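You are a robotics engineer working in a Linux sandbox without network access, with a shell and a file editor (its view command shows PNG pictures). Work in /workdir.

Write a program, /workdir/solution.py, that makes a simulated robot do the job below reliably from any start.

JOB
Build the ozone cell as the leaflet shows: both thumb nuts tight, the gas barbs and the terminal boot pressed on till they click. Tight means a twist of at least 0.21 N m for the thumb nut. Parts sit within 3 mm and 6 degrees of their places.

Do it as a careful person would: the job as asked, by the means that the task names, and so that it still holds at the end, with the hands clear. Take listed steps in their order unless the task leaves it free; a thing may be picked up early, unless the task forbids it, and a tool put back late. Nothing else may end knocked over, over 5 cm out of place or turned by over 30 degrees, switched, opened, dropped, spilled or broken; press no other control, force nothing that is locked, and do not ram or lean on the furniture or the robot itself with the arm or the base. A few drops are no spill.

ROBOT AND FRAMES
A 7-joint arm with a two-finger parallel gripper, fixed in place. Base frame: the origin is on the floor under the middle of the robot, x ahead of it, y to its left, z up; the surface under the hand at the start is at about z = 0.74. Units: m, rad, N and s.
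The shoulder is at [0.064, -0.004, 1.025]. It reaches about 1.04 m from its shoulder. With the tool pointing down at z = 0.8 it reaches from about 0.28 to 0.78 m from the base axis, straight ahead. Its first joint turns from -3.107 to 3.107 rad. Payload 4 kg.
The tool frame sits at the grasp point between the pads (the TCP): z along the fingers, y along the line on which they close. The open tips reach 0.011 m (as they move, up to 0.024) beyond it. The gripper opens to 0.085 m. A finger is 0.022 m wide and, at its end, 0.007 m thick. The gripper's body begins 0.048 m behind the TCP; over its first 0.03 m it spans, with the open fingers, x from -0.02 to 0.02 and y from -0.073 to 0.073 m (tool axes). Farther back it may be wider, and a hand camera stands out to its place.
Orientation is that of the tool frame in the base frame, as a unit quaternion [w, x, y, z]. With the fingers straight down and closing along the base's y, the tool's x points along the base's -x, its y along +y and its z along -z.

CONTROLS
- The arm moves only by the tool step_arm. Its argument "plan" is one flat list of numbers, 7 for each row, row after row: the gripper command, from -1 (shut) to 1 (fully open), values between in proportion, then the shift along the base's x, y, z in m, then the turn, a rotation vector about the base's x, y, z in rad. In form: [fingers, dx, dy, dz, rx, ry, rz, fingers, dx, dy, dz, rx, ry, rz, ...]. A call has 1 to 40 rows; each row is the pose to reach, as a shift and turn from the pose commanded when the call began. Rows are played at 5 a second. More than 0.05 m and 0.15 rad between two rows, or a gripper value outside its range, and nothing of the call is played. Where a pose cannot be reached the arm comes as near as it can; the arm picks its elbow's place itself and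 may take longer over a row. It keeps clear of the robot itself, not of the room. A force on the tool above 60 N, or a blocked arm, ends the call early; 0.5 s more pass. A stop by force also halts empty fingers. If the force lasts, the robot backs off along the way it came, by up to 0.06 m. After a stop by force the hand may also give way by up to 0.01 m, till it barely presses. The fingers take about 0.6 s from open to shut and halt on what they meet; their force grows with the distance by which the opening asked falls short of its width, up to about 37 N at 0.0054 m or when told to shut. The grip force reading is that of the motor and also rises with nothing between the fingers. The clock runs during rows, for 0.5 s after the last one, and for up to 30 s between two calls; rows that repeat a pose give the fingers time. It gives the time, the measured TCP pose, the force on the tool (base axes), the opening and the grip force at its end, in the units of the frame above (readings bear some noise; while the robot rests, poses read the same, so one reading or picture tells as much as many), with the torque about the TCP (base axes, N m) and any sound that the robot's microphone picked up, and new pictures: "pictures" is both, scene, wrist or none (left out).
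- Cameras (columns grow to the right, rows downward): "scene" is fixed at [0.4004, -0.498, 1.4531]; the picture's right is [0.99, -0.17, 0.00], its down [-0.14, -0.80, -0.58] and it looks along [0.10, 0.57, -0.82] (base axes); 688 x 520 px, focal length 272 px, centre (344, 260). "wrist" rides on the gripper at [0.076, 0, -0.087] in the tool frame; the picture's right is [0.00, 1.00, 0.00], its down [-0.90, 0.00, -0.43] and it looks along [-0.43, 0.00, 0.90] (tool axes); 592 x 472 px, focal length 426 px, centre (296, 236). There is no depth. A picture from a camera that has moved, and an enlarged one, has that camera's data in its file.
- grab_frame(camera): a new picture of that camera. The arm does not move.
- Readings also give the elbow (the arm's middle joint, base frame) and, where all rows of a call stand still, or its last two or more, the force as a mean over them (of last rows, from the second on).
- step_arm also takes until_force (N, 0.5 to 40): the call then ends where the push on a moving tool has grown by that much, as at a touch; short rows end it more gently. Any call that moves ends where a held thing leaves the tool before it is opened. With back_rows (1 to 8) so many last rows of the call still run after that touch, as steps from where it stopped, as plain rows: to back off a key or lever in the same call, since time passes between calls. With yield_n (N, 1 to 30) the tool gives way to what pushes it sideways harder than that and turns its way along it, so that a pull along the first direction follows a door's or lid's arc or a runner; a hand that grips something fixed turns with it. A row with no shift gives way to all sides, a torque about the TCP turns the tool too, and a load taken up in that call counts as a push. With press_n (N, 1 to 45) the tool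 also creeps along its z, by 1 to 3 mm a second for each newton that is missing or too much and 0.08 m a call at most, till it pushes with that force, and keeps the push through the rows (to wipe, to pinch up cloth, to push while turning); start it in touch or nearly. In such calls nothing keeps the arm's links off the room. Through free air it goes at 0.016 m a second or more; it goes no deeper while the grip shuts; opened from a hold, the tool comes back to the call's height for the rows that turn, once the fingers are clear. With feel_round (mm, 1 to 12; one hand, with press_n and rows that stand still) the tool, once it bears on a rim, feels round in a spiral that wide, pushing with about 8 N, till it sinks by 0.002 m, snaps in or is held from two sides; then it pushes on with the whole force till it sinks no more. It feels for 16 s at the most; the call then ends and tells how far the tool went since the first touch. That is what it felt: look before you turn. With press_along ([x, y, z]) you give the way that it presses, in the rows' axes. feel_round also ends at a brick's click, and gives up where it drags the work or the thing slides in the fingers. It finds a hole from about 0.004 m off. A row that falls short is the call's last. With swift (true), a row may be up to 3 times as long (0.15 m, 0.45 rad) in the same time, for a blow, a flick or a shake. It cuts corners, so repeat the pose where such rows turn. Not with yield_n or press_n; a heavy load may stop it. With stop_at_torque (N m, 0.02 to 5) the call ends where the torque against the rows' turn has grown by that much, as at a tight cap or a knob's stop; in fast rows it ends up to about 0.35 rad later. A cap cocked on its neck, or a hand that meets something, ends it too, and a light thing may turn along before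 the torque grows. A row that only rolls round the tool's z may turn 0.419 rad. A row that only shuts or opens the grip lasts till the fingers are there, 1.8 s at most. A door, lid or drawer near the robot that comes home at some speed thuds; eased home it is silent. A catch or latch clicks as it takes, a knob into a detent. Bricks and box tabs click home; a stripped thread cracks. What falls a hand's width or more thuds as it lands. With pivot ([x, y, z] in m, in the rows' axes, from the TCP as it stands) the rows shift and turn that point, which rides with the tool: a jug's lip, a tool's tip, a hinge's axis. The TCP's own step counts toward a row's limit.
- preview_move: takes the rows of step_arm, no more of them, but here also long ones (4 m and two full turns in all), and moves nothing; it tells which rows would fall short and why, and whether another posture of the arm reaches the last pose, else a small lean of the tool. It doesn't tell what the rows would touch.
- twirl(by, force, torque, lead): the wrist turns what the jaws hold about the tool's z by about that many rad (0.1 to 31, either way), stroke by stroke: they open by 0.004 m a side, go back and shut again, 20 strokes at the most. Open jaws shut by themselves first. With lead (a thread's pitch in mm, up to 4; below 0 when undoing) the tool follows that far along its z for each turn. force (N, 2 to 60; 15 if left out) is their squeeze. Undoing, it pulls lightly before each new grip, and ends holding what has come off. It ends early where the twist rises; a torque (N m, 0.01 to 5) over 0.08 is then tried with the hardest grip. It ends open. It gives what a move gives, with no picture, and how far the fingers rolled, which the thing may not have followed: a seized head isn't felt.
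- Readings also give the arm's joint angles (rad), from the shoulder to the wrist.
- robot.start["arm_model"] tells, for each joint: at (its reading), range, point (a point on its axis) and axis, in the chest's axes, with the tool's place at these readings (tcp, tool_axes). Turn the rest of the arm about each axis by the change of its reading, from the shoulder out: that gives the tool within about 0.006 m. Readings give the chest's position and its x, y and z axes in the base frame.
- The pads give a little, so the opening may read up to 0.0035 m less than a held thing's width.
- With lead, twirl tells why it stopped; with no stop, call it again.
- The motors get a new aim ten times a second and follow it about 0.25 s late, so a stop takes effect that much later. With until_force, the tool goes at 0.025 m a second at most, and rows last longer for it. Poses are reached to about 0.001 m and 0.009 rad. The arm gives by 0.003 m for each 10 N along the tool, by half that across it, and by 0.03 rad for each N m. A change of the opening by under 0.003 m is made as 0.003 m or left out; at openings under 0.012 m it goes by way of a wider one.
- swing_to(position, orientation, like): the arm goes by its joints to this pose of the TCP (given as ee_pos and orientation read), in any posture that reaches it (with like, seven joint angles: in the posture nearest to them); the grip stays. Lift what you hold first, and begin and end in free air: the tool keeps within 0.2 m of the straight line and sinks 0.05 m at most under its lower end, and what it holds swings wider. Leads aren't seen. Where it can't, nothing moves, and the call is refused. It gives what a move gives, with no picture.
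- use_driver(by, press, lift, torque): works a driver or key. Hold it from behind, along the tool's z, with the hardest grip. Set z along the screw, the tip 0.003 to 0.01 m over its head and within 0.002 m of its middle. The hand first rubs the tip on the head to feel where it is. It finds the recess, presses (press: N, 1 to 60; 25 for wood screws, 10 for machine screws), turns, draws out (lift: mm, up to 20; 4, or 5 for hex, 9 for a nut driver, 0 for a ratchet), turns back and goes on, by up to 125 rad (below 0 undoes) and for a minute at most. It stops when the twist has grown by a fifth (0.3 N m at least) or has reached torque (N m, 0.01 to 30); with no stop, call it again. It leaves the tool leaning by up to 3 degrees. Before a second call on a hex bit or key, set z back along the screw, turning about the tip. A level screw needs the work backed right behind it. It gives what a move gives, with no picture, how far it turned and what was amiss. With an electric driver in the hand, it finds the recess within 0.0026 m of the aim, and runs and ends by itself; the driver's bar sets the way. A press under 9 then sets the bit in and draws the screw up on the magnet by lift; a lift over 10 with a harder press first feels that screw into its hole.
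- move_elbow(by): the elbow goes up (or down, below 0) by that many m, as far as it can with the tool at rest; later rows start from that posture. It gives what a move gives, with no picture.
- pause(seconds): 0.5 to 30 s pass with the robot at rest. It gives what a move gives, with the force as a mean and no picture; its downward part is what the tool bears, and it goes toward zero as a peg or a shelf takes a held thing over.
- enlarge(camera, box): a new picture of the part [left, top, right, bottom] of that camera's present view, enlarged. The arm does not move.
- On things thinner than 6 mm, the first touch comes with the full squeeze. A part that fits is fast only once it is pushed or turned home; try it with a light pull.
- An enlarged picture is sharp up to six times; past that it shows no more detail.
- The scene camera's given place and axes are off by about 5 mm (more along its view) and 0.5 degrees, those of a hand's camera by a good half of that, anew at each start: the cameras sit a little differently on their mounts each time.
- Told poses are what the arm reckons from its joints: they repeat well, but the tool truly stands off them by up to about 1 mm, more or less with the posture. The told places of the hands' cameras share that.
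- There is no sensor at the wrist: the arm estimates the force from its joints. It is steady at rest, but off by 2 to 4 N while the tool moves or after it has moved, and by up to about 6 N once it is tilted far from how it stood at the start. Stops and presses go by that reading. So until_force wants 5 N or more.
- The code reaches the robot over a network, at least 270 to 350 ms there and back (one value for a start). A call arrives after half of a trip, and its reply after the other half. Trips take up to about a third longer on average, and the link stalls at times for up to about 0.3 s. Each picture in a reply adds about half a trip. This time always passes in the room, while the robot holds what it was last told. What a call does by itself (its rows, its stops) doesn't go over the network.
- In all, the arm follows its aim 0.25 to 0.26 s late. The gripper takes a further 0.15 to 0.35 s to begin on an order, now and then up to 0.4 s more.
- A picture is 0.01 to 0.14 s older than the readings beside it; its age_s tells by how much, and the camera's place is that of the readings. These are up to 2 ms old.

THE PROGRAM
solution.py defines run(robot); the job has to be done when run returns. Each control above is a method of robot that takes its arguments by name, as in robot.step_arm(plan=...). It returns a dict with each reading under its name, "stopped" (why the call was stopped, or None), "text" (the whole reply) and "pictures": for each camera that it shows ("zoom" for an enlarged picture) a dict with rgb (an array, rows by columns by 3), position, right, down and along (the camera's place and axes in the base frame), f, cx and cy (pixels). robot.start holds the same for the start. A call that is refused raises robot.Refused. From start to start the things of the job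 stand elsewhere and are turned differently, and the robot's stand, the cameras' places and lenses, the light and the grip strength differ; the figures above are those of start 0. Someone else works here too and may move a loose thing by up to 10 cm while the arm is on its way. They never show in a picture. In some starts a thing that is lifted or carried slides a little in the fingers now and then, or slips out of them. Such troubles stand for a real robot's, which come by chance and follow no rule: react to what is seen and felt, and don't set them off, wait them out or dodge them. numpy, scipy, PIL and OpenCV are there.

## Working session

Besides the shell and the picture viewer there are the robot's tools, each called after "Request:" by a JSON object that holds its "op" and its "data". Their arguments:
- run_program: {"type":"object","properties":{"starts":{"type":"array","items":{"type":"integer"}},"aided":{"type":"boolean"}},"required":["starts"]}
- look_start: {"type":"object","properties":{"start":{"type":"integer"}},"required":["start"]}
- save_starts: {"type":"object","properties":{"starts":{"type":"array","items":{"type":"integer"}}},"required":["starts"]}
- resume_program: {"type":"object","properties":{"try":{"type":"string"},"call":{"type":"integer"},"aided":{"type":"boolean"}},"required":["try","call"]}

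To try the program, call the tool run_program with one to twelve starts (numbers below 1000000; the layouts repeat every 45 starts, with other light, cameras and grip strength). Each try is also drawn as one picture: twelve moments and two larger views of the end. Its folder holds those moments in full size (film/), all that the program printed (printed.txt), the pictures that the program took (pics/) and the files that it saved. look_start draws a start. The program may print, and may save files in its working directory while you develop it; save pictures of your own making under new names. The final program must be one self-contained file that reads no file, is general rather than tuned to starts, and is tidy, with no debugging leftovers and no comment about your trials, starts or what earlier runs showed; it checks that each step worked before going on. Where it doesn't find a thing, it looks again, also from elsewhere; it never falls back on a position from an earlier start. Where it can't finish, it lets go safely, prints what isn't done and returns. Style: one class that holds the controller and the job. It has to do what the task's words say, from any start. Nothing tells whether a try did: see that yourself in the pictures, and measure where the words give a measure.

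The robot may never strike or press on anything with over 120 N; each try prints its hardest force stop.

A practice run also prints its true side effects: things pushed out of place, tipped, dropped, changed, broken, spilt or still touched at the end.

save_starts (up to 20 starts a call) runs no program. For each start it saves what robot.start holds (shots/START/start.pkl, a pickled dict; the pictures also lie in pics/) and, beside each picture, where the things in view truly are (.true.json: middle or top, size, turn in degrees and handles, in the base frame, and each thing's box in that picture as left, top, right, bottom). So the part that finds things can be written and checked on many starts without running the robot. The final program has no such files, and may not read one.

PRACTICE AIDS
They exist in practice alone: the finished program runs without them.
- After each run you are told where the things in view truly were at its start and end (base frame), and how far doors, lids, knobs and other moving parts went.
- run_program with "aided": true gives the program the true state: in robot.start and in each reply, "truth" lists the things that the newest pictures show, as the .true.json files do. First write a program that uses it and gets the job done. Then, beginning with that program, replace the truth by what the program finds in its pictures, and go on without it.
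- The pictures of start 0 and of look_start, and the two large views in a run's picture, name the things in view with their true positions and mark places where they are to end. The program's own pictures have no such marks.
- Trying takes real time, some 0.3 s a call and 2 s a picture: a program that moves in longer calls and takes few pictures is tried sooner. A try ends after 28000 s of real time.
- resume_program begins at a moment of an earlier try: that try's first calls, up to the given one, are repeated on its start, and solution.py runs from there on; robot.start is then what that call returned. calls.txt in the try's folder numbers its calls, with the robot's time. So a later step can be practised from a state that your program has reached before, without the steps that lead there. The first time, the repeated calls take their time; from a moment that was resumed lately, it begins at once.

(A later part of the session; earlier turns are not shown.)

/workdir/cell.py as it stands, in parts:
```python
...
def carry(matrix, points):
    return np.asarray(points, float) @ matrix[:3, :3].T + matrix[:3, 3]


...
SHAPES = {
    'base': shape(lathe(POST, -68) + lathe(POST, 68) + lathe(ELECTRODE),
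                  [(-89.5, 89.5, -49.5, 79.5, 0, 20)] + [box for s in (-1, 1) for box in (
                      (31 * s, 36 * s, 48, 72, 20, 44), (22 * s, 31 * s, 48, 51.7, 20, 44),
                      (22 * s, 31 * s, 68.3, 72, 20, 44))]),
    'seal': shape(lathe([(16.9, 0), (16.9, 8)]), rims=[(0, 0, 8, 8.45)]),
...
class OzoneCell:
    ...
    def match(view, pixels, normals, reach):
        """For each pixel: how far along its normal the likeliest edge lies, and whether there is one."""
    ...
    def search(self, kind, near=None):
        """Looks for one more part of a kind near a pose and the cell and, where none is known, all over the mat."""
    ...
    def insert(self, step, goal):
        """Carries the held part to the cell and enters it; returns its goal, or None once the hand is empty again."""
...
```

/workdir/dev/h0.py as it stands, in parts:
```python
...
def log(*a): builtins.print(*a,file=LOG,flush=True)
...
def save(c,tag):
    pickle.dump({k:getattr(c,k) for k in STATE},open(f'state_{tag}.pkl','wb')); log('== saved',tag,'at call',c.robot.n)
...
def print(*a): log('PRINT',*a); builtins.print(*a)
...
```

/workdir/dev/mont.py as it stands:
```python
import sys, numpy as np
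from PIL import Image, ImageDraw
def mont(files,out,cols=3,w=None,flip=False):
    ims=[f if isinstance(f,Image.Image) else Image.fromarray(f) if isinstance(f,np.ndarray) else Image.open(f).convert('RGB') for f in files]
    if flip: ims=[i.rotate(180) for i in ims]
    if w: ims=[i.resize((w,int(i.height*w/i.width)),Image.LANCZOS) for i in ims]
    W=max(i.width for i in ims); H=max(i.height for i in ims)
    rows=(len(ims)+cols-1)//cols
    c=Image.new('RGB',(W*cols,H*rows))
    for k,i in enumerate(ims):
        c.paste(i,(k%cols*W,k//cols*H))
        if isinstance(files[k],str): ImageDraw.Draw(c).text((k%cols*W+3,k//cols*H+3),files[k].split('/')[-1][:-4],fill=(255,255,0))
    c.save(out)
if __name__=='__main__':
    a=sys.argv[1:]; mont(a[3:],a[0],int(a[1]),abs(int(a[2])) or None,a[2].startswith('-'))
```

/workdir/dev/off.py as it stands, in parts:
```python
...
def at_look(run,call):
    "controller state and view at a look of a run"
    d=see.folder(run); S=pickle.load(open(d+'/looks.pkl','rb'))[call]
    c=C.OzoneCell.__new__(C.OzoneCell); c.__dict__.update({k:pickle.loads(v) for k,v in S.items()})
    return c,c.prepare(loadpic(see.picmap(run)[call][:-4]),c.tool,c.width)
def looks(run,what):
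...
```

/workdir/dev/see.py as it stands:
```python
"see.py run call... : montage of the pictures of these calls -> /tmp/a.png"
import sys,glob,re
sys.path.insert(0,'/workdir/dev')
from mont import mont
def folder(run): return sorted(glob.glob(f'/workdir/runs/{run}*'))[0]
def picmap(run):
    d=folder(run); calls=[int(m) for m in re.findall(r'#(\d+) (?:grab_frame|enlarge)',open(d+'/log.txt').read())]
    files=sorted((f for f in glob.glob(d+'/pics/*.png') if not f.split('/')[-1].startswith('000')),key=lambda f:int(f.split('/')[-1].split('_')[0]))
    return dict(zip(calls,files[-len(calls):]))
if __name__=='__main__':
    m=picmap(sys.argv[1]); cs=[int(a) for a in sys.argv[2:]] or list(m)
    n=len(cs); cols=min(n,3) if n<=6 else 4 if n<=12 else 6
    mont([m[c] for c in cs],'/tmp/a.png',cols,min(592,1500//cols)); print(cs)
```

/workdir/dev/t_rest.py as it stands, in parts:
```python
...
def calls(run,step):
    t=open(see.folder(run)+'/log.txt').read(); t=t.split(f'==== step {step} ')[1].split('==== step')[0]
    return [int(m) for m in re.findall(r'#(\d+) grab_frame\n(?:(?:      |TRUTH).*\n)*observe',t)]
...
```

Request:
{"op": "run_program", "data": {"starts": [59,61,97,63,48,50,53,60], "aided": true}}

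```text
start 59: the program ran to its end; ended at 1597 s after 654 calls; force stops 0; side effects: none; picture: runs/032_start59/film.png
truly, at the start (base frame, m): cell base middle [0.539, 0.109, 0.819], turned -92.0 degrees; tube seal middle [0.516, -0.04, 0.744], turned 36.0 degrees; tube seal middle [0.649, 0.178, 0.744], turned -76.0 degrees; ceramic tube middle [0.655, -0.034, 0.782], turned -169.0 degrees; cooling disc middle [0.633, 0.259, 0.745], turned -175.0 degrees; cell spacer middle [0.491, 0.395, 0.744], turned -103.0 degrees; cooling disc middle [0.5, 0.313, 0.745], turned -100.0 degrees; cell spacer middle [0.365, 0.001, 0.744], turned -137.0 degrees; cooling disc middle [0.391, 0.419, 0.745], turned 31.0 degrees; cooling disc middle [0.455, 0.525, 0.745], turned -111.0 degrees; cell spacer middle [0.654, 0.346, 0.744], turned -24.0 degrees; cooling disc middle [0.699, 0.432, 0.745], turned -157.0 degrees; cell head middle [0.43, -0.135, 0.75], turned -92.0 degrees; cell fan middle [0.366, -0.249, 0.77], turned -123.0 degrees; thumb nut middle [0.643, 0.036, 0.747], turned 75.0 degrees; gas barb middle [0.562, -0.311, 0.748], turned -98.0 degrees
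truly, at the end (base frame, m): cell base middle [0.539, 0.109, 0.819], turned -92.0 degrees; cooling disc middle [0.525, 0.109, 0.845], turned 137.0 degrees; cooling disc middle [0.524, 0.108, 0.774], turned -109.0 degrees; cooling disc middle [0.524, 0.11, 0.792], turned 36.0 degrees; cooling disc middle [0.525, 0.109, 0.827], turned -130.0 degrees; cooling disc middle [0.524, 0.109, 0.809], turned -133.0 degrees; cell head middle [0.524, 0.11, 0.872], turned -92.0 degrees; cell fan middle [0.585, 0.108, 0.791], turned -2.0 degrees; thumb nut middle [0.527, 0.177, 0.884], turned 117.0 degrees; gas barb middle [0.523, 0.077, 0.891], turned -174.0 degrees; thumb nut middle [0.522, 0.041, 0.884], turned -106.0 degrees; gas barb middle [0.525, 0.143, 0.891], turned 136.0 degrees; terminal boot middle [0.524, 0.109, 0.892], turned -109.0 degrees
The cell is built: both nuts are tight, and the boot, the barbs and the fan are home.

start 61: the program ran to its end; ended at 951 s after 455 calls; force stops 0; side effects: none; picture: runs/032_start61/film.png
truly, at the start (base frame, m): cell base middle [0.614, 0.092, 0.819], turned -91.0 degrees; tube seal middle [0.73, 0.105, 0.744], turned -98.0 degrees; tube seal middle [0.651, -0.093, 0.744], turned 4.0 degrees; ceramic tube middle [0.43, -0.031, 0.782], turned -160.0 degrees; cooling disc middle [0.463, 0.447, 0.745], turned 3.0 degrees; cell spacer middle [0.548, 0.251, 0.744], turned 22.0 degrees; cooling disc middle [0.365, 0.135, 0.745], turned 157.0 degrees; cell spacer middle [0.462, 0.241, 0.744], turned -101.0 degrees; cooling disc middle [0.592, 0.349, 0.745], turned 48.0 degrees; cell spacer middle [0.685, 0.268, 0.744], turned 76.0 degrees; cooling disc middle [0.452, 0.106, 0.745], turned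 -82.0 degrees; cell spacer middle [0.527, -0.037, 0.744], turned -89.0 degrees; cooling disc middle [0.713, 0.466, 0.745], turned 50.0 degrees; cell head middle [0.523, -0.137, 0.75], turned 175.0 degrees; cell fan middle [0.364, -0.264, 0.77], turned -68.0 degrees; thumb nut middle [0.39, -0.08, 0.747], turned -77.0 degrees
truly, at the end (base frame, m): cell base middle [0.614, 0.092, 0.819], turned -91.0 degrees; tube seal middle [0.599, 0.093, 0.857], turned -42.0 degrees; cooling disc middle [0.599, 0.093, 0.827], turned 135.0 degrees; cooling disc middle [0.599, 0.092, 0.792], turned 159.0 degrees; cooling disc middle [0.599, 0.093, 0.809], turned 39.0 degrees; cooling disc middle [0.599, 0.092, 0.774], turned -172.0 degrees; cooling disc middle [0.6, 0.093, 0.845], turned 64.0 degrees; cell head middle [0.538, -0.091, 0.762], turned 169.0 degrees; cell fan middle [0.364, -0.264, 0.77], turned -68.0 degrees; thumb nut middle [0.39, -0.08, 0.747], turned -77.0 degrees; gas barb middle [0.464, -0.251, 0.748], turned -62.0 degrees; thumb nut middle [0.836, -0.279, 0.747], turned -161.0 degrees; gas barb middle [0.582, -0.367, 0.748], turned 10.0 degrees; terminal boot middle [0.358, -0.331, 0.75], turned 149.0 degrees
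The cell is not finished, as no head is to be seen. Not done: head, nut, nut, boot, barb, barb, fan.

start 97: the program ran to its end; ended at 1926 s after 801 calls; force stops 2, the hardest at 60 N; side effects: none; picture: runs/032_start97/film.png
truly, at the start (base frame, m): cell base middle [0.623, 0.101, 0.819], turned -75.0 degrees; tube seal middle [0.4, 0.165, 0.744], turned 91.0 degrees; tube seal middle [0.761, 0.335, 0.744], turned -17.0 degrees; ceramic tube middle [0.673, -0.04, 0.782], turned 178.0 degrees; cooling disc middle [0.708, 0.543, 0.745], turned -167.0 degrees; cell spacer middle [0.368, -0.013, 0.744], turned 170.0 degrees; cooling disc middle [0.411, 0.338, 0.745], turned 96.0 degrees; cell spacer middle [0.429, 0.236, 0.744], turned 96.0 degrees; cooling disc middle [0.656, 0.278, 0.745], turned -178.0 degrees; cell spacer middle [0.462, 0.064, 0.744], turned 139.0 degrees; cooling disc middle [0.585, 0.367, 0.745], turned 111.0 degrees; cell spacer middle [0.417, 0.415, 0.744], turned 28.0 degrees; cooling disc middle [0.461, 0.588, 0.745], turned 99.0 degrees; cell head middle [0.534, -0.194, 0.75], turned 87.0 degrees; cell fan middle [0.575, -0.382, 0.77], turned -90.0 degrees; thumb nut middle [0.46, -0.333, 0.747], turned 149.0 degrees
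truly, at the end (base frame, m): cell base middle [0.623, 0.101, 0.819], turned -75.0 degrees; cooling disc middle [0.608, 0.097, 0.845], turned 89.0 degrees; cooling disc middle [0.608, 0.097, 0.792], turned 142.0 degrees; cooling disc middle [0.608, 0.098, 0.774], turned 175.0 degrees; cooling disc middle [0.608, 0.097, 0.809], turned 112.0 degrees; cooling disc middle [0.608, 0.097, 0.827], turned 143.0 degrees; cell head middle [0.609, 0.097, 0.872], turned 105.0 degrees; cell fan middle [0.667, 0.113, 0.791], turned -75.0 degrees; thumb nut middle [0.627, 0.031, 0.884], turned -98.0 degrees; gas barb middle [0.618, 0.065, 0.891], turned 2.0 degrees; thumb nut middle [0.591, 0.163, 0.884], turned -17.0 degrees; gas barb middle [0.6, 0.128, 0.891], turned -172.0 degrees; terminal boot middle [0.609, 0.097, 0.892], turned 49.0 degrees
The cell is built: both nuts are tight, and the boot, the barbs and the fan are home.

start 63: the program ran to its end; ended at 1209 s after 534 calls; force stops 0; side effects: cell nut0 on the floor; picture: runs/032_start63/film.png
truly, at the start (base frame, m): cell base middle [0.643, -0.097, 0.819], turned 113.0 degrees; tube seal middle [0.424, -0.093, 0.744], turned 112.0 degrees; tube seal middle [0.562, 0.377, 0.744], turned -60.0 degrees; ceramic tube middle [0.615, -0.468, 0.782], turned 135.0 degrees; cooling disc middle [0.408, 0.013, 0.745], turned -55.0 degrees; cell spacer middle [0.646, 0.355, 0.744], turned -8.0 degrees; cooling disc middle [0.511, 0.076, 0.745], turned -78.0 degrees; cell spacer middle [0.671, 0.169, 0.744], turned 109.0 degrees; cooling disc middle [0.345, 0.276, 0.745], turned -10.0 degrees; cell spacer middle [0.505, -0.07, 0.744], turned 149.0 degrees; cooling disc middle [0.456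, 0.307, 0.745], turned 8.0 degrees; cell spacer middle [0.715, 0.281, 0.744], turned -42.0 degrees; cooling disc middle [0.4, 0.154, 0.745], turned -95.0 degrees; cell head middle [0.365, -0.437, 0.75], turned -104.0 degrees; cell fan middle [0.491, -0.365, 0.77], turned -102.0 degrees; thumb nut middle [0.737, -0.299, 0.747], turned 129.0 degrees
truly, at the end (base frame, m): cell base middle [0.644, -0.098, 0.819], turned 113.0 degrees; cooling disc middle [0.656, -0.092, 0.827], turned -65.0 degrees; cooling disc middle [0.656, -0.091, 0.774], turned -71.0 degrees; cooling disc middle [0.657, -0.092, 0.809], turned 1.0 degrees; cooling disc middle [0.657, -0.092, 0.845], turned 16.0 degrees; cooling disc middle [0.656, -0.091, 0.792], turned -119.0 degrees; cell head middle [0.657, -0.091, 0.872], turned -66.0 degrees; cell fan middle [0.491, -0.365, 0.77], turned -102.0 degrees; gas barb middle [0.353, -0.196, 0.748], turned 2.0 degrees; thumb nut middle [0.684, -0.154, 0.884], turned -145.0 degrees; gas barb middle [0.402, -0.265, 0.748], turned -83.0 degrees; terminal boot middle [0.544, -0.267, 0.75], turned 171.0 degrees
The cell is not finished, as the nut could not be taken. Not done: nut, boot, barb, barb, fan.

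start 48: the program ran to its end; ended at 1713 s after 744 calls; force stops 0; side effects: none; picture: runs/032_start48/film.png
truly, at the start (base frame, m): cell base middle [0.647, 0.175, 0.819], turned 96.0 degrees; tube seal middle [0.372, -0.039, 0.744], turned 41.0 degrees; tube seal middle [0.595, 0.023, 0.744], turned 33.0 degrees; ceramic tube middle [0.713, -0.084, 0.782], turned -25.0 degrees; cooling disc middle [0.364, 0.438, 0.745], turned -2.0 degrees; cell spacer middle [0.433, -0.026, 0.744], turned 176.0 degrees; cooling disc middle [0.516, 0.065, 0.745], turned 48.0 degrees; cell spacer middle [0.577, -0.075, 0.744], turned 92.0 degrees; cooling disc middle [0.598, 0.365, 0.745], turned -37.0 degrees; cell spacer middle [0.429, 0.291, 0.744], turned 30.0 degrees; cooling disc middle [0.486, 0.478, 0.745], turned -139.0 degrees; cell spacer middle [0.5, 0.183, 0.744], turned -24.0 degrees; cooling disc middle [0.61, 0.525, 0.745], turned 98.0 degrees; cell head middle [0.528, -0.202, 0.75], turned -68.0 degrees; cell fan middle [0.583, -0.364, 0.77], turned -114.0 degrees; thumb nut middle [0.424, 0.162, 0.747], turned -32.0 degrees
truly, at the end (base frame, m): cell base middle [0.653, 0.173, 0.819], turned 100.0 degrees; cooling disc middle [0.668, 0.174, 0.809], turned 1.0 degrees; cooling disc middle [0.667, 0.175, 0.774], turned 49.0 degrees; cooling disc middle [0.668, 0.176, 0.792], turned -30.0 degrees; cooling disc middle [0.668, 0.175, 0.827], turned -145.0 degrees; cooling disc middle [0.668, 0.174, 0.845], turned 109.0 degrees; cell head middle [0.668, 0.175, 0.872], turned 100.0 degrees; cell fan middle [0.583, -0.364, 0.77], turned -114.0 degrees; thumb nut middle [0.681, 0.109, 0.884], turned -84.0 degrees; gas barb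 middle [0.642, -0.046, 0.748], turned 144.0 degrees; thumb nut middle [0.659, 0.155, 0.884], turned 163.0 degrees; gas barb middle [0.646, -0.376, 0.748], turned 66.0 degrees; terminal boot middle [0.446, 0.101, 0.75], turned -2.0 degrees
The cell is not finished, as the nut could not be taken. Not done: nut, boot, barb, barb, fan.

start 50: the program ran to its end; ended at 244 s after 126 calls; force stops 0; side effects: none; picture: runs/032_start50/film.png
truly, at the start (base frame, m): cell base middle [0.617, 0.071, 0.819], turned 20.0 degrees; tube seal middle [0.367, 0.269, 0.744], turned -107.0 degrees; tube seal middle [0.373, 0.333, 0.744], turned -112.0 degrees; ceramic tube middle [0.368, -0.144, 0.782], turned -155.0 degrees; cooling disc middle [0.375, 0.466, 0.745], turned 51.0 degrees; cell spacer middle [0.449, 0.057, 0.744], turned 144.0 degrees; cooling disc middle [0.751, 0.413, 0.745], turned -121.0 degrees; cell spacer middle [0.509, 0.348, 0.744], turned -102.0 degrees; cooling disc middle [0.522, 0.253, 0.745], turned -112.0 degrees; cell spacer middle [0.491, 0.487, 0.744], turned 58.0 degrees; cooling disc middle [0.68, 0.619, 0.745], turned -88.0 degrees; cell spacer middle [0.462, 0.583, 0.744], turned -113.0 degrees; cooling disc middle [0.686, 0.233, 0.745], turned 100.0 degrees; cell head middle [0.603, -0.376, 0.75], turned -163.0 degrees; cell fan middle [0.423, -0.303, 0.77], turned -106.0 degrees; thumb nut middle [0.457, 0.146, 0.747], turned 157.0 degrees
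truly, at the end (base frame, m): cell base middle [0.617, 0.071, 0.819], turned 20.0 degrees; tube seal middle [0.622, 0.056, 0.765], turned 122.0 degrees; tube seal middle [0.373, 0.333, 0.744], turned -112.0 degrees; ceramic tube middle [0.579, 0.001, 0.773], turned -86.0 degrees; cooling disc middle [0.375, 0.466, 0.745], turned 51.0 degrees; cell spacer middle [0.449, 0.057, 0.744], turned 144.0 degrees; cooling disc middle [0.751, 0.413, 0.745], turned -121.0 degrees; cell spacer middle [0.509, 0.348, 0.744], turned -102.0 degrees; cooling disc middle [0.522, 0.253, 0.745], turned -112.0 degrees; cell spacer middle [0.491, 0.487, 0.744], turned 58.0 degrees; cooling disc middle [0.68, 0.619, 0.745], turned -88.0 degrees; cell spacer middle [0.462, 0.583, 0.744], turned -113.0 degrees; cooling disc middle [0.686, 0.233, 0.745], turned 100.0 degrees; cell head middle [0.603, -0.376, 0.75], turned -163.0 degrees; cell fan middle [0.423, -0.303, 0.77], turned -106.0 degrees; thumb nut middle [0.457, 0.146, 0.747], turned 157.0 degrees
The cell is not finished, as the tube could not be taken. Not done: tube, disc, spacer, disc, spacer, disc, spacer, disc, spacer, disc, seal, head, nut, nut, boot, barb, barb, fan.

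start 53: the program ran to its end; ended at 1785 s after 845 calls; force stops 0; side effects: none; picture: runs/032_start53/film.png
truly, at the start (base frame, m): cell base middle [0.601, -0.053, 0.819], turned 79.0 degrees; tube seal middle [0.621, 0.527, 0.744], turned 138.0 degrees; tube seal middle [0.611, 0.203, 0.744], turned -6.0 degrees; ceramic tube middle [0.422, -0.413, 0.782], turned 142.0 degrees; cooling disc middle [0.464, 0.141, 0.745], turned 148.0 degrees; cell spacer middle [0.445, 0.418, 0.744], turned -1.0 degrees; cooling disc middle [0.707, 0.307, 0.745], turned -173.0 degrees; cell spacer middle [0.553, 0.097, 0.744], turned 50.0 degrees; cooling disc middle [0.692, 0.133, 0.745], turned 130.0 degrees; cell spacer middle [0.699, 0.542, 0.744], turned -154.0 degrees; cooling disc middle [0.639, 0.397, 0.745], turned -6.0 degrees; cell spacer middle [0.616, 0.299, 0.744], turned -68.0 degrees; cooling disc middle [0.533, 0.355, 0.745], turned -163.0 degrees; cell head middle [0.502, -0.236, 0.75], turned 177.0 degrees; cell fan middle [0.463, -0.323, 0.77], turned -109.0 degrees; thumb nut middle [0.633, -0.477, 0.747], turned 10.0 degrees
truly, at the end (base frame, m): cell base middle [0.601, -0.053, 0.819], turned 79.0 degrees; tube seal middle [0.621, 0.527, 0.744], turned 138.0 degrees; ceramic tube middle [0.615, -0.055, 0.811], turned -160.0 degrees; cooling disc middle [0.615, -0.056, 0.792], turned -53.0 degrees; cooling disc middle [0.708, 0.12, 0.745], turned -168.0 degrees; cooling disc middle [0.615, -0.056, 0.774], turned 132.0 degrees; cell spacer middle [0.615, -0.056, 0.818], turned -170.0 degrees; cooling disc middle [0.616, -0.055, 0.827], turned 1.0 degrees; cell spacer middle [0.579, -0.003, 0.778], turned -84.0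 degrees; cooling disc middle [0.616, -0.055, 0.809], turned -172.0 degrees; cell head middle [0.502, -0.235, 0.75], turned 177.0 degrees; cell fan middle [0.463, -0.323, 0.77], turned -109.0 degrees; thumb nut middle [0.633, -0.477, 0.747], turned 10.0 degrees; gas barb middle [0.735, -0.263, 0.748], turned -99.0 degrees; thumb nut middle [0.426, 0.004, 0.747], turned -115.0 degrees; gas barb middle [0.708, -0.328, 0.748], turned 71.0 degrees
The cell is not finished, as the spacer could not be taken. Not done: spacer, disc, seal, head, nut, nut, boot, barb, barb, fan.

start 60: the program ran to its end; ended at 1802 s after 853 calls; force stops 0; side effects: none; picture: runs/032_start60/film.png
truly, at the start (base frame, m): cell base middle [0.67, -0.065, 0.819], turned -72.0 degrees; tube seal middle [0.523, 0.31, 0.744], turned 43.0 degrees; tube seal middle [0.431, 0.038, 0.744], turned 38.0 degrees; ceramic tube middle [0.542, -0.129, 0.782], turned -170.0 degrees; cooling disc middle [0.753, 0.105, 0.745], turned 154.0 degrees; cell spacer middle [0.511, 0.233, 0.744], turned 173.0 degrees; cooling disc middle [0.645, 0.39, 0.745], turned 2.0 degrees; cell spacer middle [0.732, 0.19, 0.744], turned -25.0 degrees; cooling disc middle [0.597, 0.109, 0.745], turned -52.0 degrees; cell spacer middle [0.486, -0.093, 0.744], turned -77.0 degrees; cooling disc middle [0.811, 0.218, 0.745], turned 8.0 degrees; cell spacer middle [0.526, 0.013, 0.744], turned 150.0 degrees; cooling disc middle [0.504, 0.118, 0.745], turned 155.0 degrees; cell head middle [0.634, -0.566, 0.75], turned 153.0 degrees; cell fan middle [0.419, -0.428, 0.77], turned -85.0 degrees; thumb nut middle [0.755, -0.23, 0.747], turned 11.0 degrees
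truly, at the end (base frame, m): cell base middle [0.67, -0.065, 0.819], turned -72.0 degrees; tube seal middle [0.523, 0.31, 0.744], turned 43.0 degrees; ceramic tube middle [0.655, -0.07, 0.811], turned -147.0 degrees; cooling disc middle [0.655, -0.07, 0.809], turned 144.0 degrees; cell spacer middle [0.577, -0.004, 0.756], turned 155.0 degrees; cooling disc middle [0.645, 0.39, 0.745], turned 2.0 degrees; cooling disc middle [0.655, -0.069, 0.792], turned -57.0 degrees; cooling disc middle [0.656, -0.069, 0.827], turned -53.0 degrees; cooling disc middle [0.656, -0.07, 0.774], turned 148.0 degrees; cell head middle [0.634, -0.566, 0.75], turned 153.0 degrees; cell fan middle [0.419, -0.428, 0.77], turned -85.0 degrees; thumb nut middle [0.755, -0.23, 0.747], turned 11.0 degrees; gas barb middle [0.547, -0.246, 0.748], turned -8.0 degrees; thumb nut middle [0.622, -0.359, 0.747], turned -50.0 degrees; gas barb middle [0.494, -0.209, 0.748], turned 96.0 degrees; terminal boot middle [0.441, -0.219, 0.75], turned 134.0 degrees
The cell is not finished, as the spacer could not be taken. Not done: spacer, disc, seal, head, nut, nut, boot, barb, barb, fan.
```

```bash
cd /workdir
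for s in 59 61 97 63 48 50 53 60; do echo "== $s"; python3 dev/drops.py 032_start$s | cut -c1-220; done
```

```text
== 59
##### 032_start59
1 tube f0.51 h140: [d88 z12 t90] take park [d281 z42 t180] take
2 disc f0.62 h168: [d68 z17 t26]S!S! take [d54 z34 t0]
13 nut f0.51 h140: take park take
17 barb f0.75 h165: [d307 z8 t90] take
18 fan f0.44 h92: [d75 z7 t0] take park [d178 z30 t90] take take park take The cell is built: both nuts are tight, and the boot,
== 61
##### 032_start61
1 tube f0.45 h135: [d52 z42 t0] take- take
2 disc f0.99 h177: [d56 z5 t0] take [d32 z112 t27]
5 spacer f0.8 h183: [d49 z25 t0] [d18 z43 t0]S!S!ssS!S! take
8 disc f0.55 h143: [d50 z5 t180] take [d168 z87 t180]
12 head f0.46 h136: [d50 z22 t90]sssssssssssssssssssssssssssss The cell is not finished, as no head is to be seen. No
== 97
##### 032_start97
1 tube f0.78 h162: [d32 z12 t90] take park take [d92 z71 t0]
4 disc f0.38 h130: [d111 z106 t0] take [d201 z52 t180]
7 spacer f0.42 h133: [d83 z4 t0] take
12 head f0.6 h147: [d101 z10 t0] take [d103 z132 t0]
13 nut f0.73 h157: take
14 nut f0.35 h128: [d42 z7 t180] take park [d43 z14 t90] take park take
15 boot f0.82 h174: take
16 barb f0.65 h157: take park take
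18 fan f0.92 h162: take park [d307 z30 t90] take [d277 z19 t24] take park take The cell is built: both nuts are tight, and the boot,
== 63
##### 032_start63
0 seal f0.6 h146: [d32 z11 t26] take [d113 z136 t15]
1 tube f0.42 h132: [d63 z66 t0]S! take
14 nut f0.83 h205:S! UsS! UsS!S!ssS!sssS!ssS!S! US!S!S!sS!S!sS! UsS!S!sssS!S!sS!sS! inf The cell is not finished, as the nut could not be take
== 48
##### 032_start48
0 seal f0.83 h165: [d60 z25 t0]S! take [d48 z129 t0]
1 tube f0.81 h163: [d81 z12 t90] take park take [d64 z71 t0]
5 spacer f0.86 h168: [d67 z4 t0] [d66 z43 t0] take
6 disc f0.36 h128: [d29 z5 t0] take- [d70 z5 t0] U take
11 seal f0.53 h141: [d36 z4 t180] take [d185 z128 t180]
13 nut f0.62 h148: [d31 z7 t0] take
14 nut f0.87 h188:sS!sssS!S!sS!ssS!S!S!S!S!S!sS!ssssS!ssS!S!S! UssssS!S!S!sssS!S! UsS! UsS!ssssS!sS!ssS!S! take- US!S!ssS!sS!sssS!S!S!S!S!S!S!sS!ssssS!S!sS!S!S! UsssssS!ssS!ssS!S!S!sS!S!sS!sS!ssS!S!sS!S!S! US!S!S! inf Th
== 50
##### 032_start50
1 tube f0.91 h171: [d39 z33 t90]S! inf The cell is not finished, as the tube could not be tak
== 53
##### 032_start53
0 seal f0.86 h167: [d96 z4 t180] take [d46 z129 t179]
1 tube f0.57 h145: [d58 z42 t0] take
3 spacer f0.55 h143: [d33 z25 t0]S!S!S!S!S!s take [d75 z43 t0]
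4 disc f0.27 h120: [d7 z5 t179] take [d184 z52 t180]
5 spacer f0.91 h191: [d50 z25 t0]S!S!S!S!ss US!S!S!S!S!s US!S!S!S!S!s take [d34 z61 t0]
6 disc f0.5 h139: [d61 z5 t0] take
7 spacer f0.56 h145: [d64 z4 t0] take
8 disc f0.42 h133: [d55 z5 t0] take
9 spacer f0.31 h159: [d15 z38 t48]sssssssS! UssssssssS! UssssssssS!S!ssS!S!ssssssS!ssssssss UsssssssS!S!sssS!S!S!sssssS!sssssssS! UsssssssS!sS!sssS!S!sssssssssssssS! UsssssssssS!sS!sS!S!sS!sssS!ssssssss US!sssS!sssS!S!ss
== 60
##### 032_start60
1 tube f0.71 h156: [d118 z12 t90] take park [d530 z42 t180] take
3 spacer f0.78 h160: [d114 z104 t0] take [d57 z43 t180]
7 spacer f0.68 h153: [d44 z4 t0] take [d120 z79 t0]
9 spacer f0.77 h180: [d49 z16 t45]ssssssssssssS! UssS! UsssssssS! UsssssssS! UssssssssssS!S!S! take- US! Uss UssssS! UsssssssS!ssssS! UssS!sS!ssS!ssssS!S! US! take- Ussss UssssS!ssS!ssS!sS!S!S!ssssS! UsssssssS!ssssS!S! U
```

```bash
cd /workdir; python3 - <<'E'
from PIL import Image
import numpy as np
ims=[]
for s in (61,48,50,53,60,63):
    im=Image.open(f'runs/032_start{s}/film.png'); w,h=im.size
    ims.append(np.array(im.crop((640,600,1280,1000)).convert('RGB')))
Image.fromarray(np.vstack([np.hstack(ims[i:i+2]) for i in (0,2,4)])).save('/tmp/a.png')
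E
```

```text
(no output)
```

View /tmp/a.png

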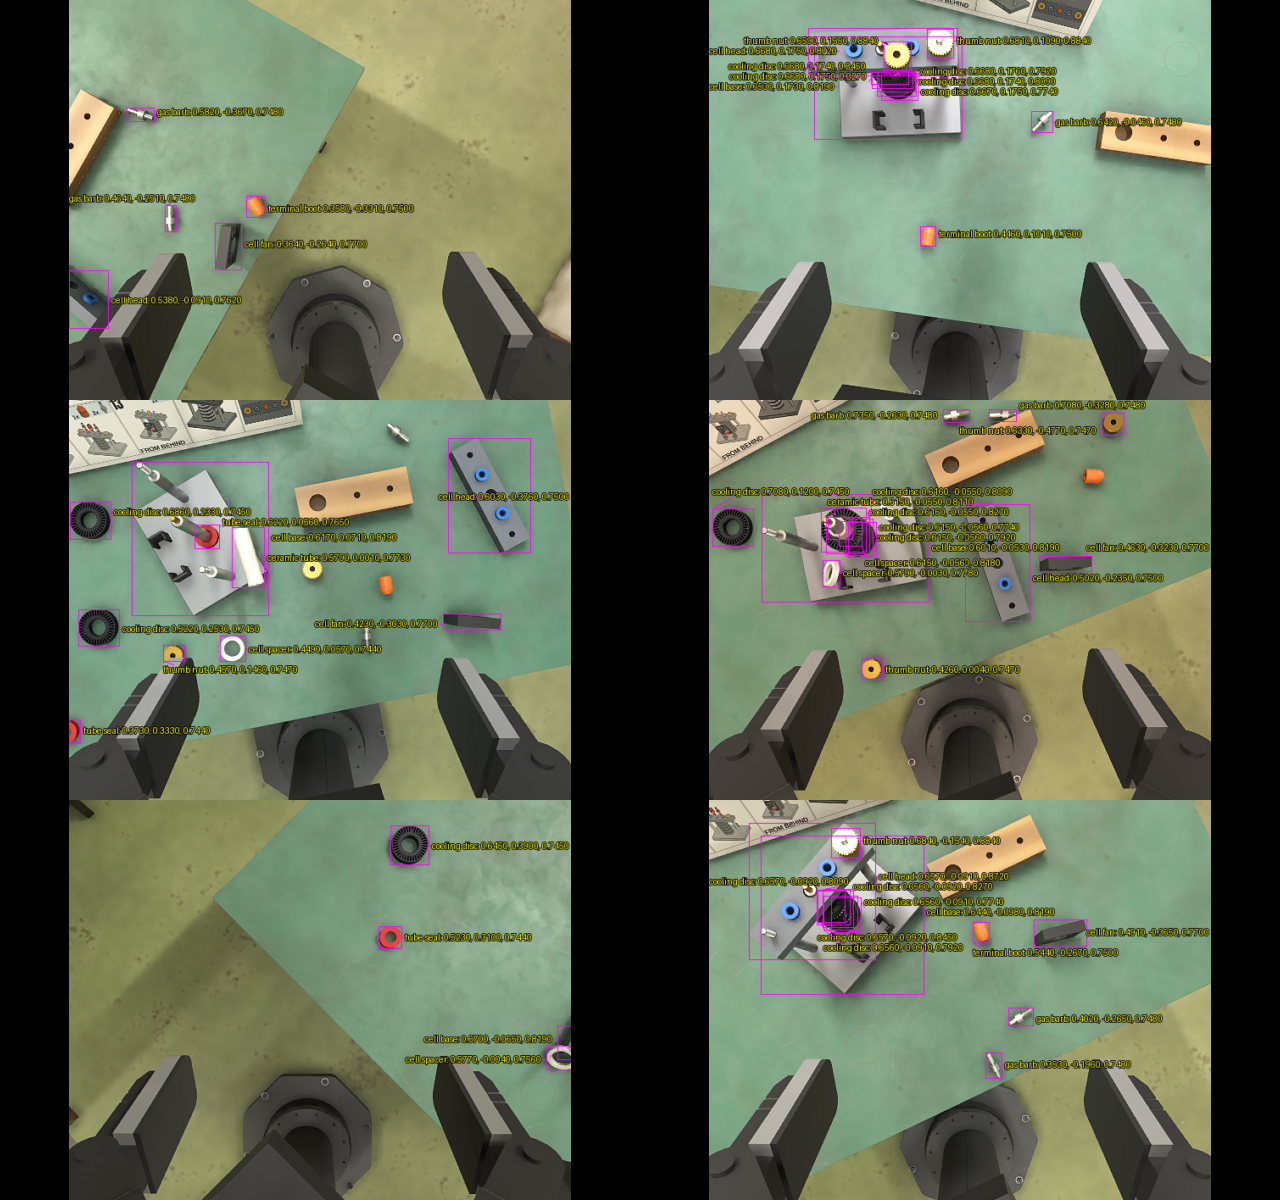

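```bash
cd /workdir; for s in 60 53; do echo "=== $s"; awk '/^==== step 9/{f=1} f' runs/032_start$s/log.txt | grep -v '^   #\|seek\|^observe\|  fit\|scan.*-> ()' | cut -c1-200 | head -42; done
```

```text
=== 60
==== step 9 spacer
== saved step9 at call 276
plan (spacer/u[551.  28.]s1.68 spacer) -> plan(0.36 rest=None lean=0) 0.4s
confirm (spacer/u[551.  28.]s1.68) -> spacer/u[550.  28.]s1.80 0.1s
plan (spacer/u[550.  28.]s1.80 spacer) -> plan(0.26 rest=None lean=0) 0.4s
take (spacer/u[550.  28.]s1.80 T[549.6  28.1 764.4] 0.038) -> True 0.0s
DROP spacer f 0.77 at T[608.6 -41.8 920. ] cell T[657.4 -69.3 739.7]
TRUTH cell spacer [0.577, -0.004, 0.756] tilt 45 [0.737, 0.775]
scan (view spacer) -> (spacer/l[ 495. -182.]s1.53) 2.2s
search (spacer T[608.6 -42.1 944.3]) -> None 15.9s
recover () -> None 15.9s
plan (spacer/l[ 495. -182.]s1.53 spacer) -> plan(2.06 rest=upright lean=16) 0.5s
confirm (spacer/l[ 495. -182.]s1.53) -> None 0.8s
scan (view spacer) -> (spacer/l[612. -89.]s1.41) 1.0s
search (spacer T[ 494.9 -181.8  757.1]) -> None 3.6s
plan (spacer/l[612. -89.]s1.41 spacer) -> plan(10.10 rest=lying lean=39) 1.5s
confirm (spacer/l[612. -89.]s1.41) -> None 0.7s
scan (view spacer) -> (spacer/l[598.  16.]s1.23 spacer/l[516.  36.]s1.54) 2.0s
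search (spacer T[612.4 -89.4 755. ]) -> None 7.4s
plan (spacer/l[516.  36.]s1.54 spacer) -> plan(2.30 rest=upright lean=42) 0.4s
confirm (spacer/l[516.  36.]s1.54) -> None 0.4s
scan (view spacer) -> (spacer/l[575.  20.]s1.22 spacer/l[518.  36.]s1.44) 2.0s
search (spacer T[515.7  36.4 757. ]) -> None 7.2s
plan (spacer/l[518.  36.]s1.44 spacer) -> plan(2.15 rest=upright lean=43) 0.4s
confirm (spacer/l[518.  36.]s1.44) -> None 0.4s
scan (view spacer) -> (spacer/l[949.  72.]s1.24) 0.8s
scan (view spacer) -> (spacer/l[ 622. -124.]s1.31) 0.9s
scan (view spacer) -> (spacer/l[ 499. -180.]s1.44 spacer/l[ 555. -531.]s1.50) 2.2s
search (spacer T[518.4  36.  757.1]) -> None 15.1s
plan (spacer/l[ 555. -531.]s1.50 spacer) -> plan(8.67 rest=lying lean=19) 1.4s
confirm (spacer/l[ 555. -531.]s1.50) -> spacer/l[ 549. -535.]s1.40 0.5s
plan (spacer/l[ 549. -535.]s1.40 spacer) -> plan(3.22 rest=upright lean=23) 0.2s
take (spacer/l[ 549. -535.]s1.40 T[ 540.2 -523.8  786.5] 0.038) -> False 0.1s
plan (spacer/l[ 549. -535.]s1.40 spacer) -> plan(2.76 rest=upright lean=23) 0.2s
confirm (spacer/l[ 549. -535.]s1.40) -> None 0.5s
scan (view spacer) -> (spacer/l[ 590. -285.]s1.49 spacer/l[ 690. -407.]s1.52 spacer/l[ 595. -322.]s1.37 spacer/l[ 582. -256.]s1.46) 2.4s
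search (spacer T[ 548.9 -535.5  753.5]) -> None 2.8s
plan (spacer/l[ 690. -407.]s1.52 spacer) -> plan(11.97 rest=lying lean=17) 0.3s
confirm (spacer/l[ 690. -407.]s1.52) -> None 0.7s
search (spacer T[ 690.  -406.9  750.9]) -> None 2.5s
plan (spacer/l[ 551. -247.]s1.48 spacer) -> plan(2.23 rest=upright lean=30) 0.6s
confirm (spacer/l[ 551. -247.]s1.48) -> None 1.1s
=== 53
==== step 9 spacer
== saved step9 at call 401
scan (view spacer) -> (spacer/u[593.  17.]s1.33) 1.4s
scan (view spacer) -> (spacer/u[594.  17.]s1.31) 1.1s
scan (view spacer) -> (spacer/l[602.  34.]s1.31 spacer/u[598.  16.]s1.29) 1.9s
scan (view spacer) -> (spacer/l[ 610. -177.]s1.45 spacer/u[596.  16.]s1.34) 1.1s
search (spacer) -> None 8.5s
plan (spacer/l[ 610. -177.]s1.45 spacer) -> plan(9.71 rest=upright lean=40) 0.5s
confirm (spacer/l[ 610. -177.]s1.45) -> None 1.0s
scan (view spacer) -> (spacer/u[593.  17.]s1.33) 0.9s
scan (view spacer) -> (spacer/u[593.  17.]s1.32) 0.8s
scan (view spacer) -> (spacer/u[595.  17.]s1.32) 0.9s
scan (view spacer) -> (spacer/l[ 618. -147.]s1.36) 1.1s
scan (view spacer) -> (spacer/u[598.  16.]s1.27) 2.2s
scan (view spacer) -> (spacer/u[596.  15.]s1.36) 1.1s
scan (view spacer) -> (spacer/l[ 439. -286.]s1.49 spacer/u[594.  16.]s1.40) 1.5s
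search (spacer T[ 610.4 -176.6  739.9]) -> None 15.6s
plan (spacer/l[ 439. -286.]s1.49 spacer) -> plan(8.93 rest=lying lean=10) 1.0s
confirm (spacer/l[ 439. -286.]s1.49) -> None 1.1s
scan (view spacer) -> (spacer/u[593.  17.]s1.33) 1.2s
scan (view spacer) -> (spacer/u[592.  18.]s1.31) 0.8s
scan (view spacer) -> (spacer/u[594.  17.]s1.31) 1.0s
scan (view spacer) -> (spacer/l[ 478. -163.]s1.24) 2.0s
scan (view spacer) -> (spacer/l[599.  35.]s1.32 spacer/u[598.  16.]s1.30) 1.9s
scan (view spacer) -> (spacer/u[596.  16.]s1.36) 1.2s
scan (view spacer) -> (spacer/u[593.  16.]s1.41) 1.3s
search (spacer T[ 439.3 -285.7  752.3]) -> None 15.7s
plan (spacer/u[593.  16.]s1.41 spacer) -> plan(4.70 rest=None lean=57) 1.7s
confirm (spacer/u[593.  16.]s1.41) -> spacer/u[594.  17.]s1.23 0.6s
plan (spacer/u[594.  17.]s1.23 spacer) -> plan(4.31 rest=None lean=49) 1.6s
take (spacer/u[594.  17.]s1.23 T[585.9  24.5 785. ] 0.038) -> True 0.0s
DROP spacer f 0.31 at T[592.9  -7.6 898.8] cell T[615.3 -56.9 740. ]
TRUTH cell spacer [0.579, -0.003, 0.778] tilt 48 [0.756, 0.8]
scan (view spacer) -> (spacer/l[606.  41.]s1.40) 1.7s
search (spacer T[582.9   2.2 923.2]) -> None 11.5s
recover () -> None 11.5s
plan (spacer/l[606.  41.]s1.40 spacer) -> plan(9.22 rest=lying lean=19) 1.7s
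confirm (spacer/l[606.  41.]s1.40) -> None 0.4s
scan (view spacer) -> (spacer/l[ 610. -176.]s1.44) 1.3s
search (spacer T[606.   40.9 759.5]) -> None 13.7s
plan (spacer/l[ 610. -176.]s1.44 spacer) -> plan(9.77 rest=lying lean=10) 0.4s
confirm (spacer/l[ 610. -176.]s1.44) -> None 0.6s
```

```bash
cd /workdir; ls runs/032_start60/pics | head -5; ls runs/032_start60/pics | wc -l; cat dev/drops.py; for r in runs/02[78]_* runs/032_*; do n=$(grep -c '^scan' $r/log.txt); [ $n -gt 0 ] && echo "$r $n"; done; du -sh runs; df -h /workdir | tail -1
```

```text
000_scene.json
000_scene.png
000_wrist.json
000_wrist.png
003_wrist.json
602
"drops.py run : what became of each injected drop"
import sys,glob,re,numpy as np
for d in sorted(glob.glob(f'/workdir/runs/{sys.argv[1]}*')):
    print('#####',d.split('/')[-1]); cur=None
    for l in open(d+'/log.txt'):
        if l.startswith('==== step'):
            if cur: print(cur)
            cur=None; k=l.split()[2]
        elif l.startswith('DROP'):
            m=re.match(r'DROP (\w+) f (\S+) at T\[(.*?)\] cell T\[(.*?)\]',l); at=np.array(m[3].split(),float); cur=f'{k} {m[1]} f{m[2]} h{at[2]-740:.0f}:'
        elif cur is None: continue
        elif l.startswith('TRUTH'):
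            m=re.match(r'TRUTH .*? \[(.*?)\] tilt (\d+)',l); p=np.array(m[1].split(','),float)*1000; dd=np.linalg.norm(p[:2]-at[:2])
            if (dd<130 or int(m[2])) and p[2]<880 and cur.count('[')<2: cur+=f' [d{dd:.0f} z{p[2]-740:.0f} t{m[2]}]'
        elif l.startswith('scan'): cur+='s' if '-> ()' in l else 'S!'
        elif l.startswith('take'): cur+=' take'+('-' if 'False' in l else '')
        elif l.startswith('park'): cur+=' park'
        elif l.startswith('confirm') and '-> None' in l: cur+=' U'
        elif l.startswith('plan') and 'inf' in l and not cur.endswith('inf'): cur+=' inf'
        elif l.startswith('enter') and '-> None' in l: cur+=' NOENTER'
        elif l.startswith('PRINT'): cur+=' '+l[6:60].strip()
    if cur: print(cur)
runs/027_start11 3
runs/027_start14 70
runs/027_start16 6
runs/027_start18 68
runs/027_start46 16
runs/028_start13 37
runs/028_start14 5
runs/028_start16 1
runs/028_start17 1
runs/028_start19 3
runs/028_start46 51
runs/028_start52 1
runs/028_start55 1
runs/032_start48 118
runs/032_start50 1
runs/032_start53 197
runs/032_start59 2
runs/032_start60 225
runs/032_start61 35
runs/032_start63 38
2.3G	runs
/dev/vda        252G  3.8G   78G   5% /
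```

```bash
cd /workdir; cat > dev/lost.py <<'E'
"episodes of searching for a dropped part in aided runs: (run, kind, true centre, tilt, calls of looks)"
import sys; sys.path.insert(0,'/workdir/dev')
from off import *
import os
def episodes():
  out=[]
  for d in sorted(glob.glob('/workdir/runs/02[78]_*')+glob.glob('/workdir/runs/03[2-9]_*')):
    run=os.path.basename(d); cur=None
    if not os.path.exists(d+'/looks.pkl'): continue
    for l in open(d+'/log.txt'):
        if m:=re.match(r'DROP (\w+) f (\S+) at T\[(.*?)\]',l):
            cur=SimpleNamespace(run=run,kind=m[1],at=np.array(m[3].split(),float),truths=[],calls=[],closed=False,scans=0); out.append(cur)
        elif cur is None or cur.closed: continue
        elif m:=re.search(r'#(\d+) grab_frame',l): cur.calls.append(int(m[1]))
        elif m:=re.match(r'TRUTH .*? \[(.*?)\] tilt (\d+)',l): cur.truths.append((np.array(m[1].split(','),float),int(m[2])))
        elif l.startswith('scan'): cur.scans+=1
        elif l.startswith('take') and 'True' in l or l.startswith('===='): cur.closed=True
  for e in out:
    if not e.calls: e.truth=None; continue
    c,_=at_look(e.run,e.calls[0]); K=[carry(t.pose,SHAPES[t.kind].middle) for t in c.things if t.kind==e.kind]+[carry(c.cell@b.place,SHAPES[b.kind].middle) for b in c.built if b.kind==e.kind]
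    T=[t for t in e.truths if all(np.linalg.norm(t[0]-k)>0.008 for k in K)]
    e.truth=min(T,key=lambda t:np.linalg.norm(t[0][:2]*1000-e.at[:2])) if T else None
  return out
if __name__=='__main__':
    E=episodes(); pickle.dump(E,open('/workdir/dev/episodes.pkl','wb'))
    for k,e in enumerate(E):
        if e.scans: print(k,e.run,e.kind,e.truth,len(e.calls),e.scans)
    print(len(E))
E
OMP_NUM_THREADS=1 python3 dev/lost.py
```

```text
1 027_start11 tube (array([ 0.62, -0.07,  0.78]), 0) 3 2
6 027_start11 spacer (array([0.44, 0.09, 0.77]), 0) 2 1
17 027_start14 disc (array([0.5 , 0.22, 0.76]), 155) 6 5
18 027_start14 seal (array([0.5 , 0.01, 0.76]), 90) 68 65
19 027_start16 seal (array([0.6 , 0.02, 0.86]), 31) 7 6
24 027_start18 tube (array([ 0.69, -0.28,  0.77]), 113) 2 1
27 027_start18 disc (array([ 0.57, -0.  ,  0.76]), 23) 4 1
30 027_start18 head (array([ 0.53, -0.23,  0.76]), 16) 14 11
31 027_start18 nut (array([ 0.69, -0.36,  0.75]), 0) 3 1
34 027_start46 tube (array([ 0.51, -0.18,  0.78]), 0) 3 1
35 027_start46 disc (array([ 0.5 , -0.02,  0.76]), 26) 3 2
36 027_start46 disc (array([0.61, 0.06, 0.74]), 0) 7 6
37 027_start46 nut None 19 1
43 028_start13 barb None 43 37
47 028_start14 seal (array([0.51, 0.06, 0.77]), 180) 2 1
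50 028_start14 fan (array([ 0.4 , -0.14,  0.75]), 0) 30 4
51 028_start16 seal (array([0.63, 0.1 , 0.77]), 0) 2 1
57 028_start17 disc (array([0.61, 0.09, 0.77]), 0) 2 1
72 028_start19 fan (array([ 0.53, -0.29,  0.76]), 25) 5 3
74 028_start46 tube (array([ 0.53, -0.14,  0.78]), 84) 2 1
75 028_start46 disc (array([ 0.52, -0.02,  0.76]), 29) 2 1
79 028_start46 barb None 7 6
83 028_start52 disc (array([0.59, 0.25, 0.77]), 90) 2 1
90 032_start48 seal (array([0.61, 0.09, 0.77]), 0) 2 1
96 032_start48 nut (array([0.68, 0.11, 0.88]), 0) 142 117
97 032_start50 tube (array([0.58, 0.  , 0.77]), 90) 26 1
100 032_start53 spacer (array([0.57, 0.04, 0.77]), 0) 7 6
102 032_start53 spacer (array([0.59, 0.02, 0.77]), 0) 21 18
106 032_start53 spacer (array([ 0.58, -0.  ,  0.78]), 48) 172 147
108 032_start59 disc (array([0.58, 0.22, 0.76]), 26) 3 2
115 032_start60 spacer (array([ 0.58, -0.  ,  0.76]), 45) 253 225
118 032_start61 spacer (array([0.63, 0.15, 0.77]), 0) 7 6
120 032_start61 head (array([ 0.54, -0.09,  0.76]), 90) 30 29
122 032_start63 tube (array([ 0.62, -0.36,  0.81]), 0) 2 1
123 032_start63 nut None 62 37
133
```

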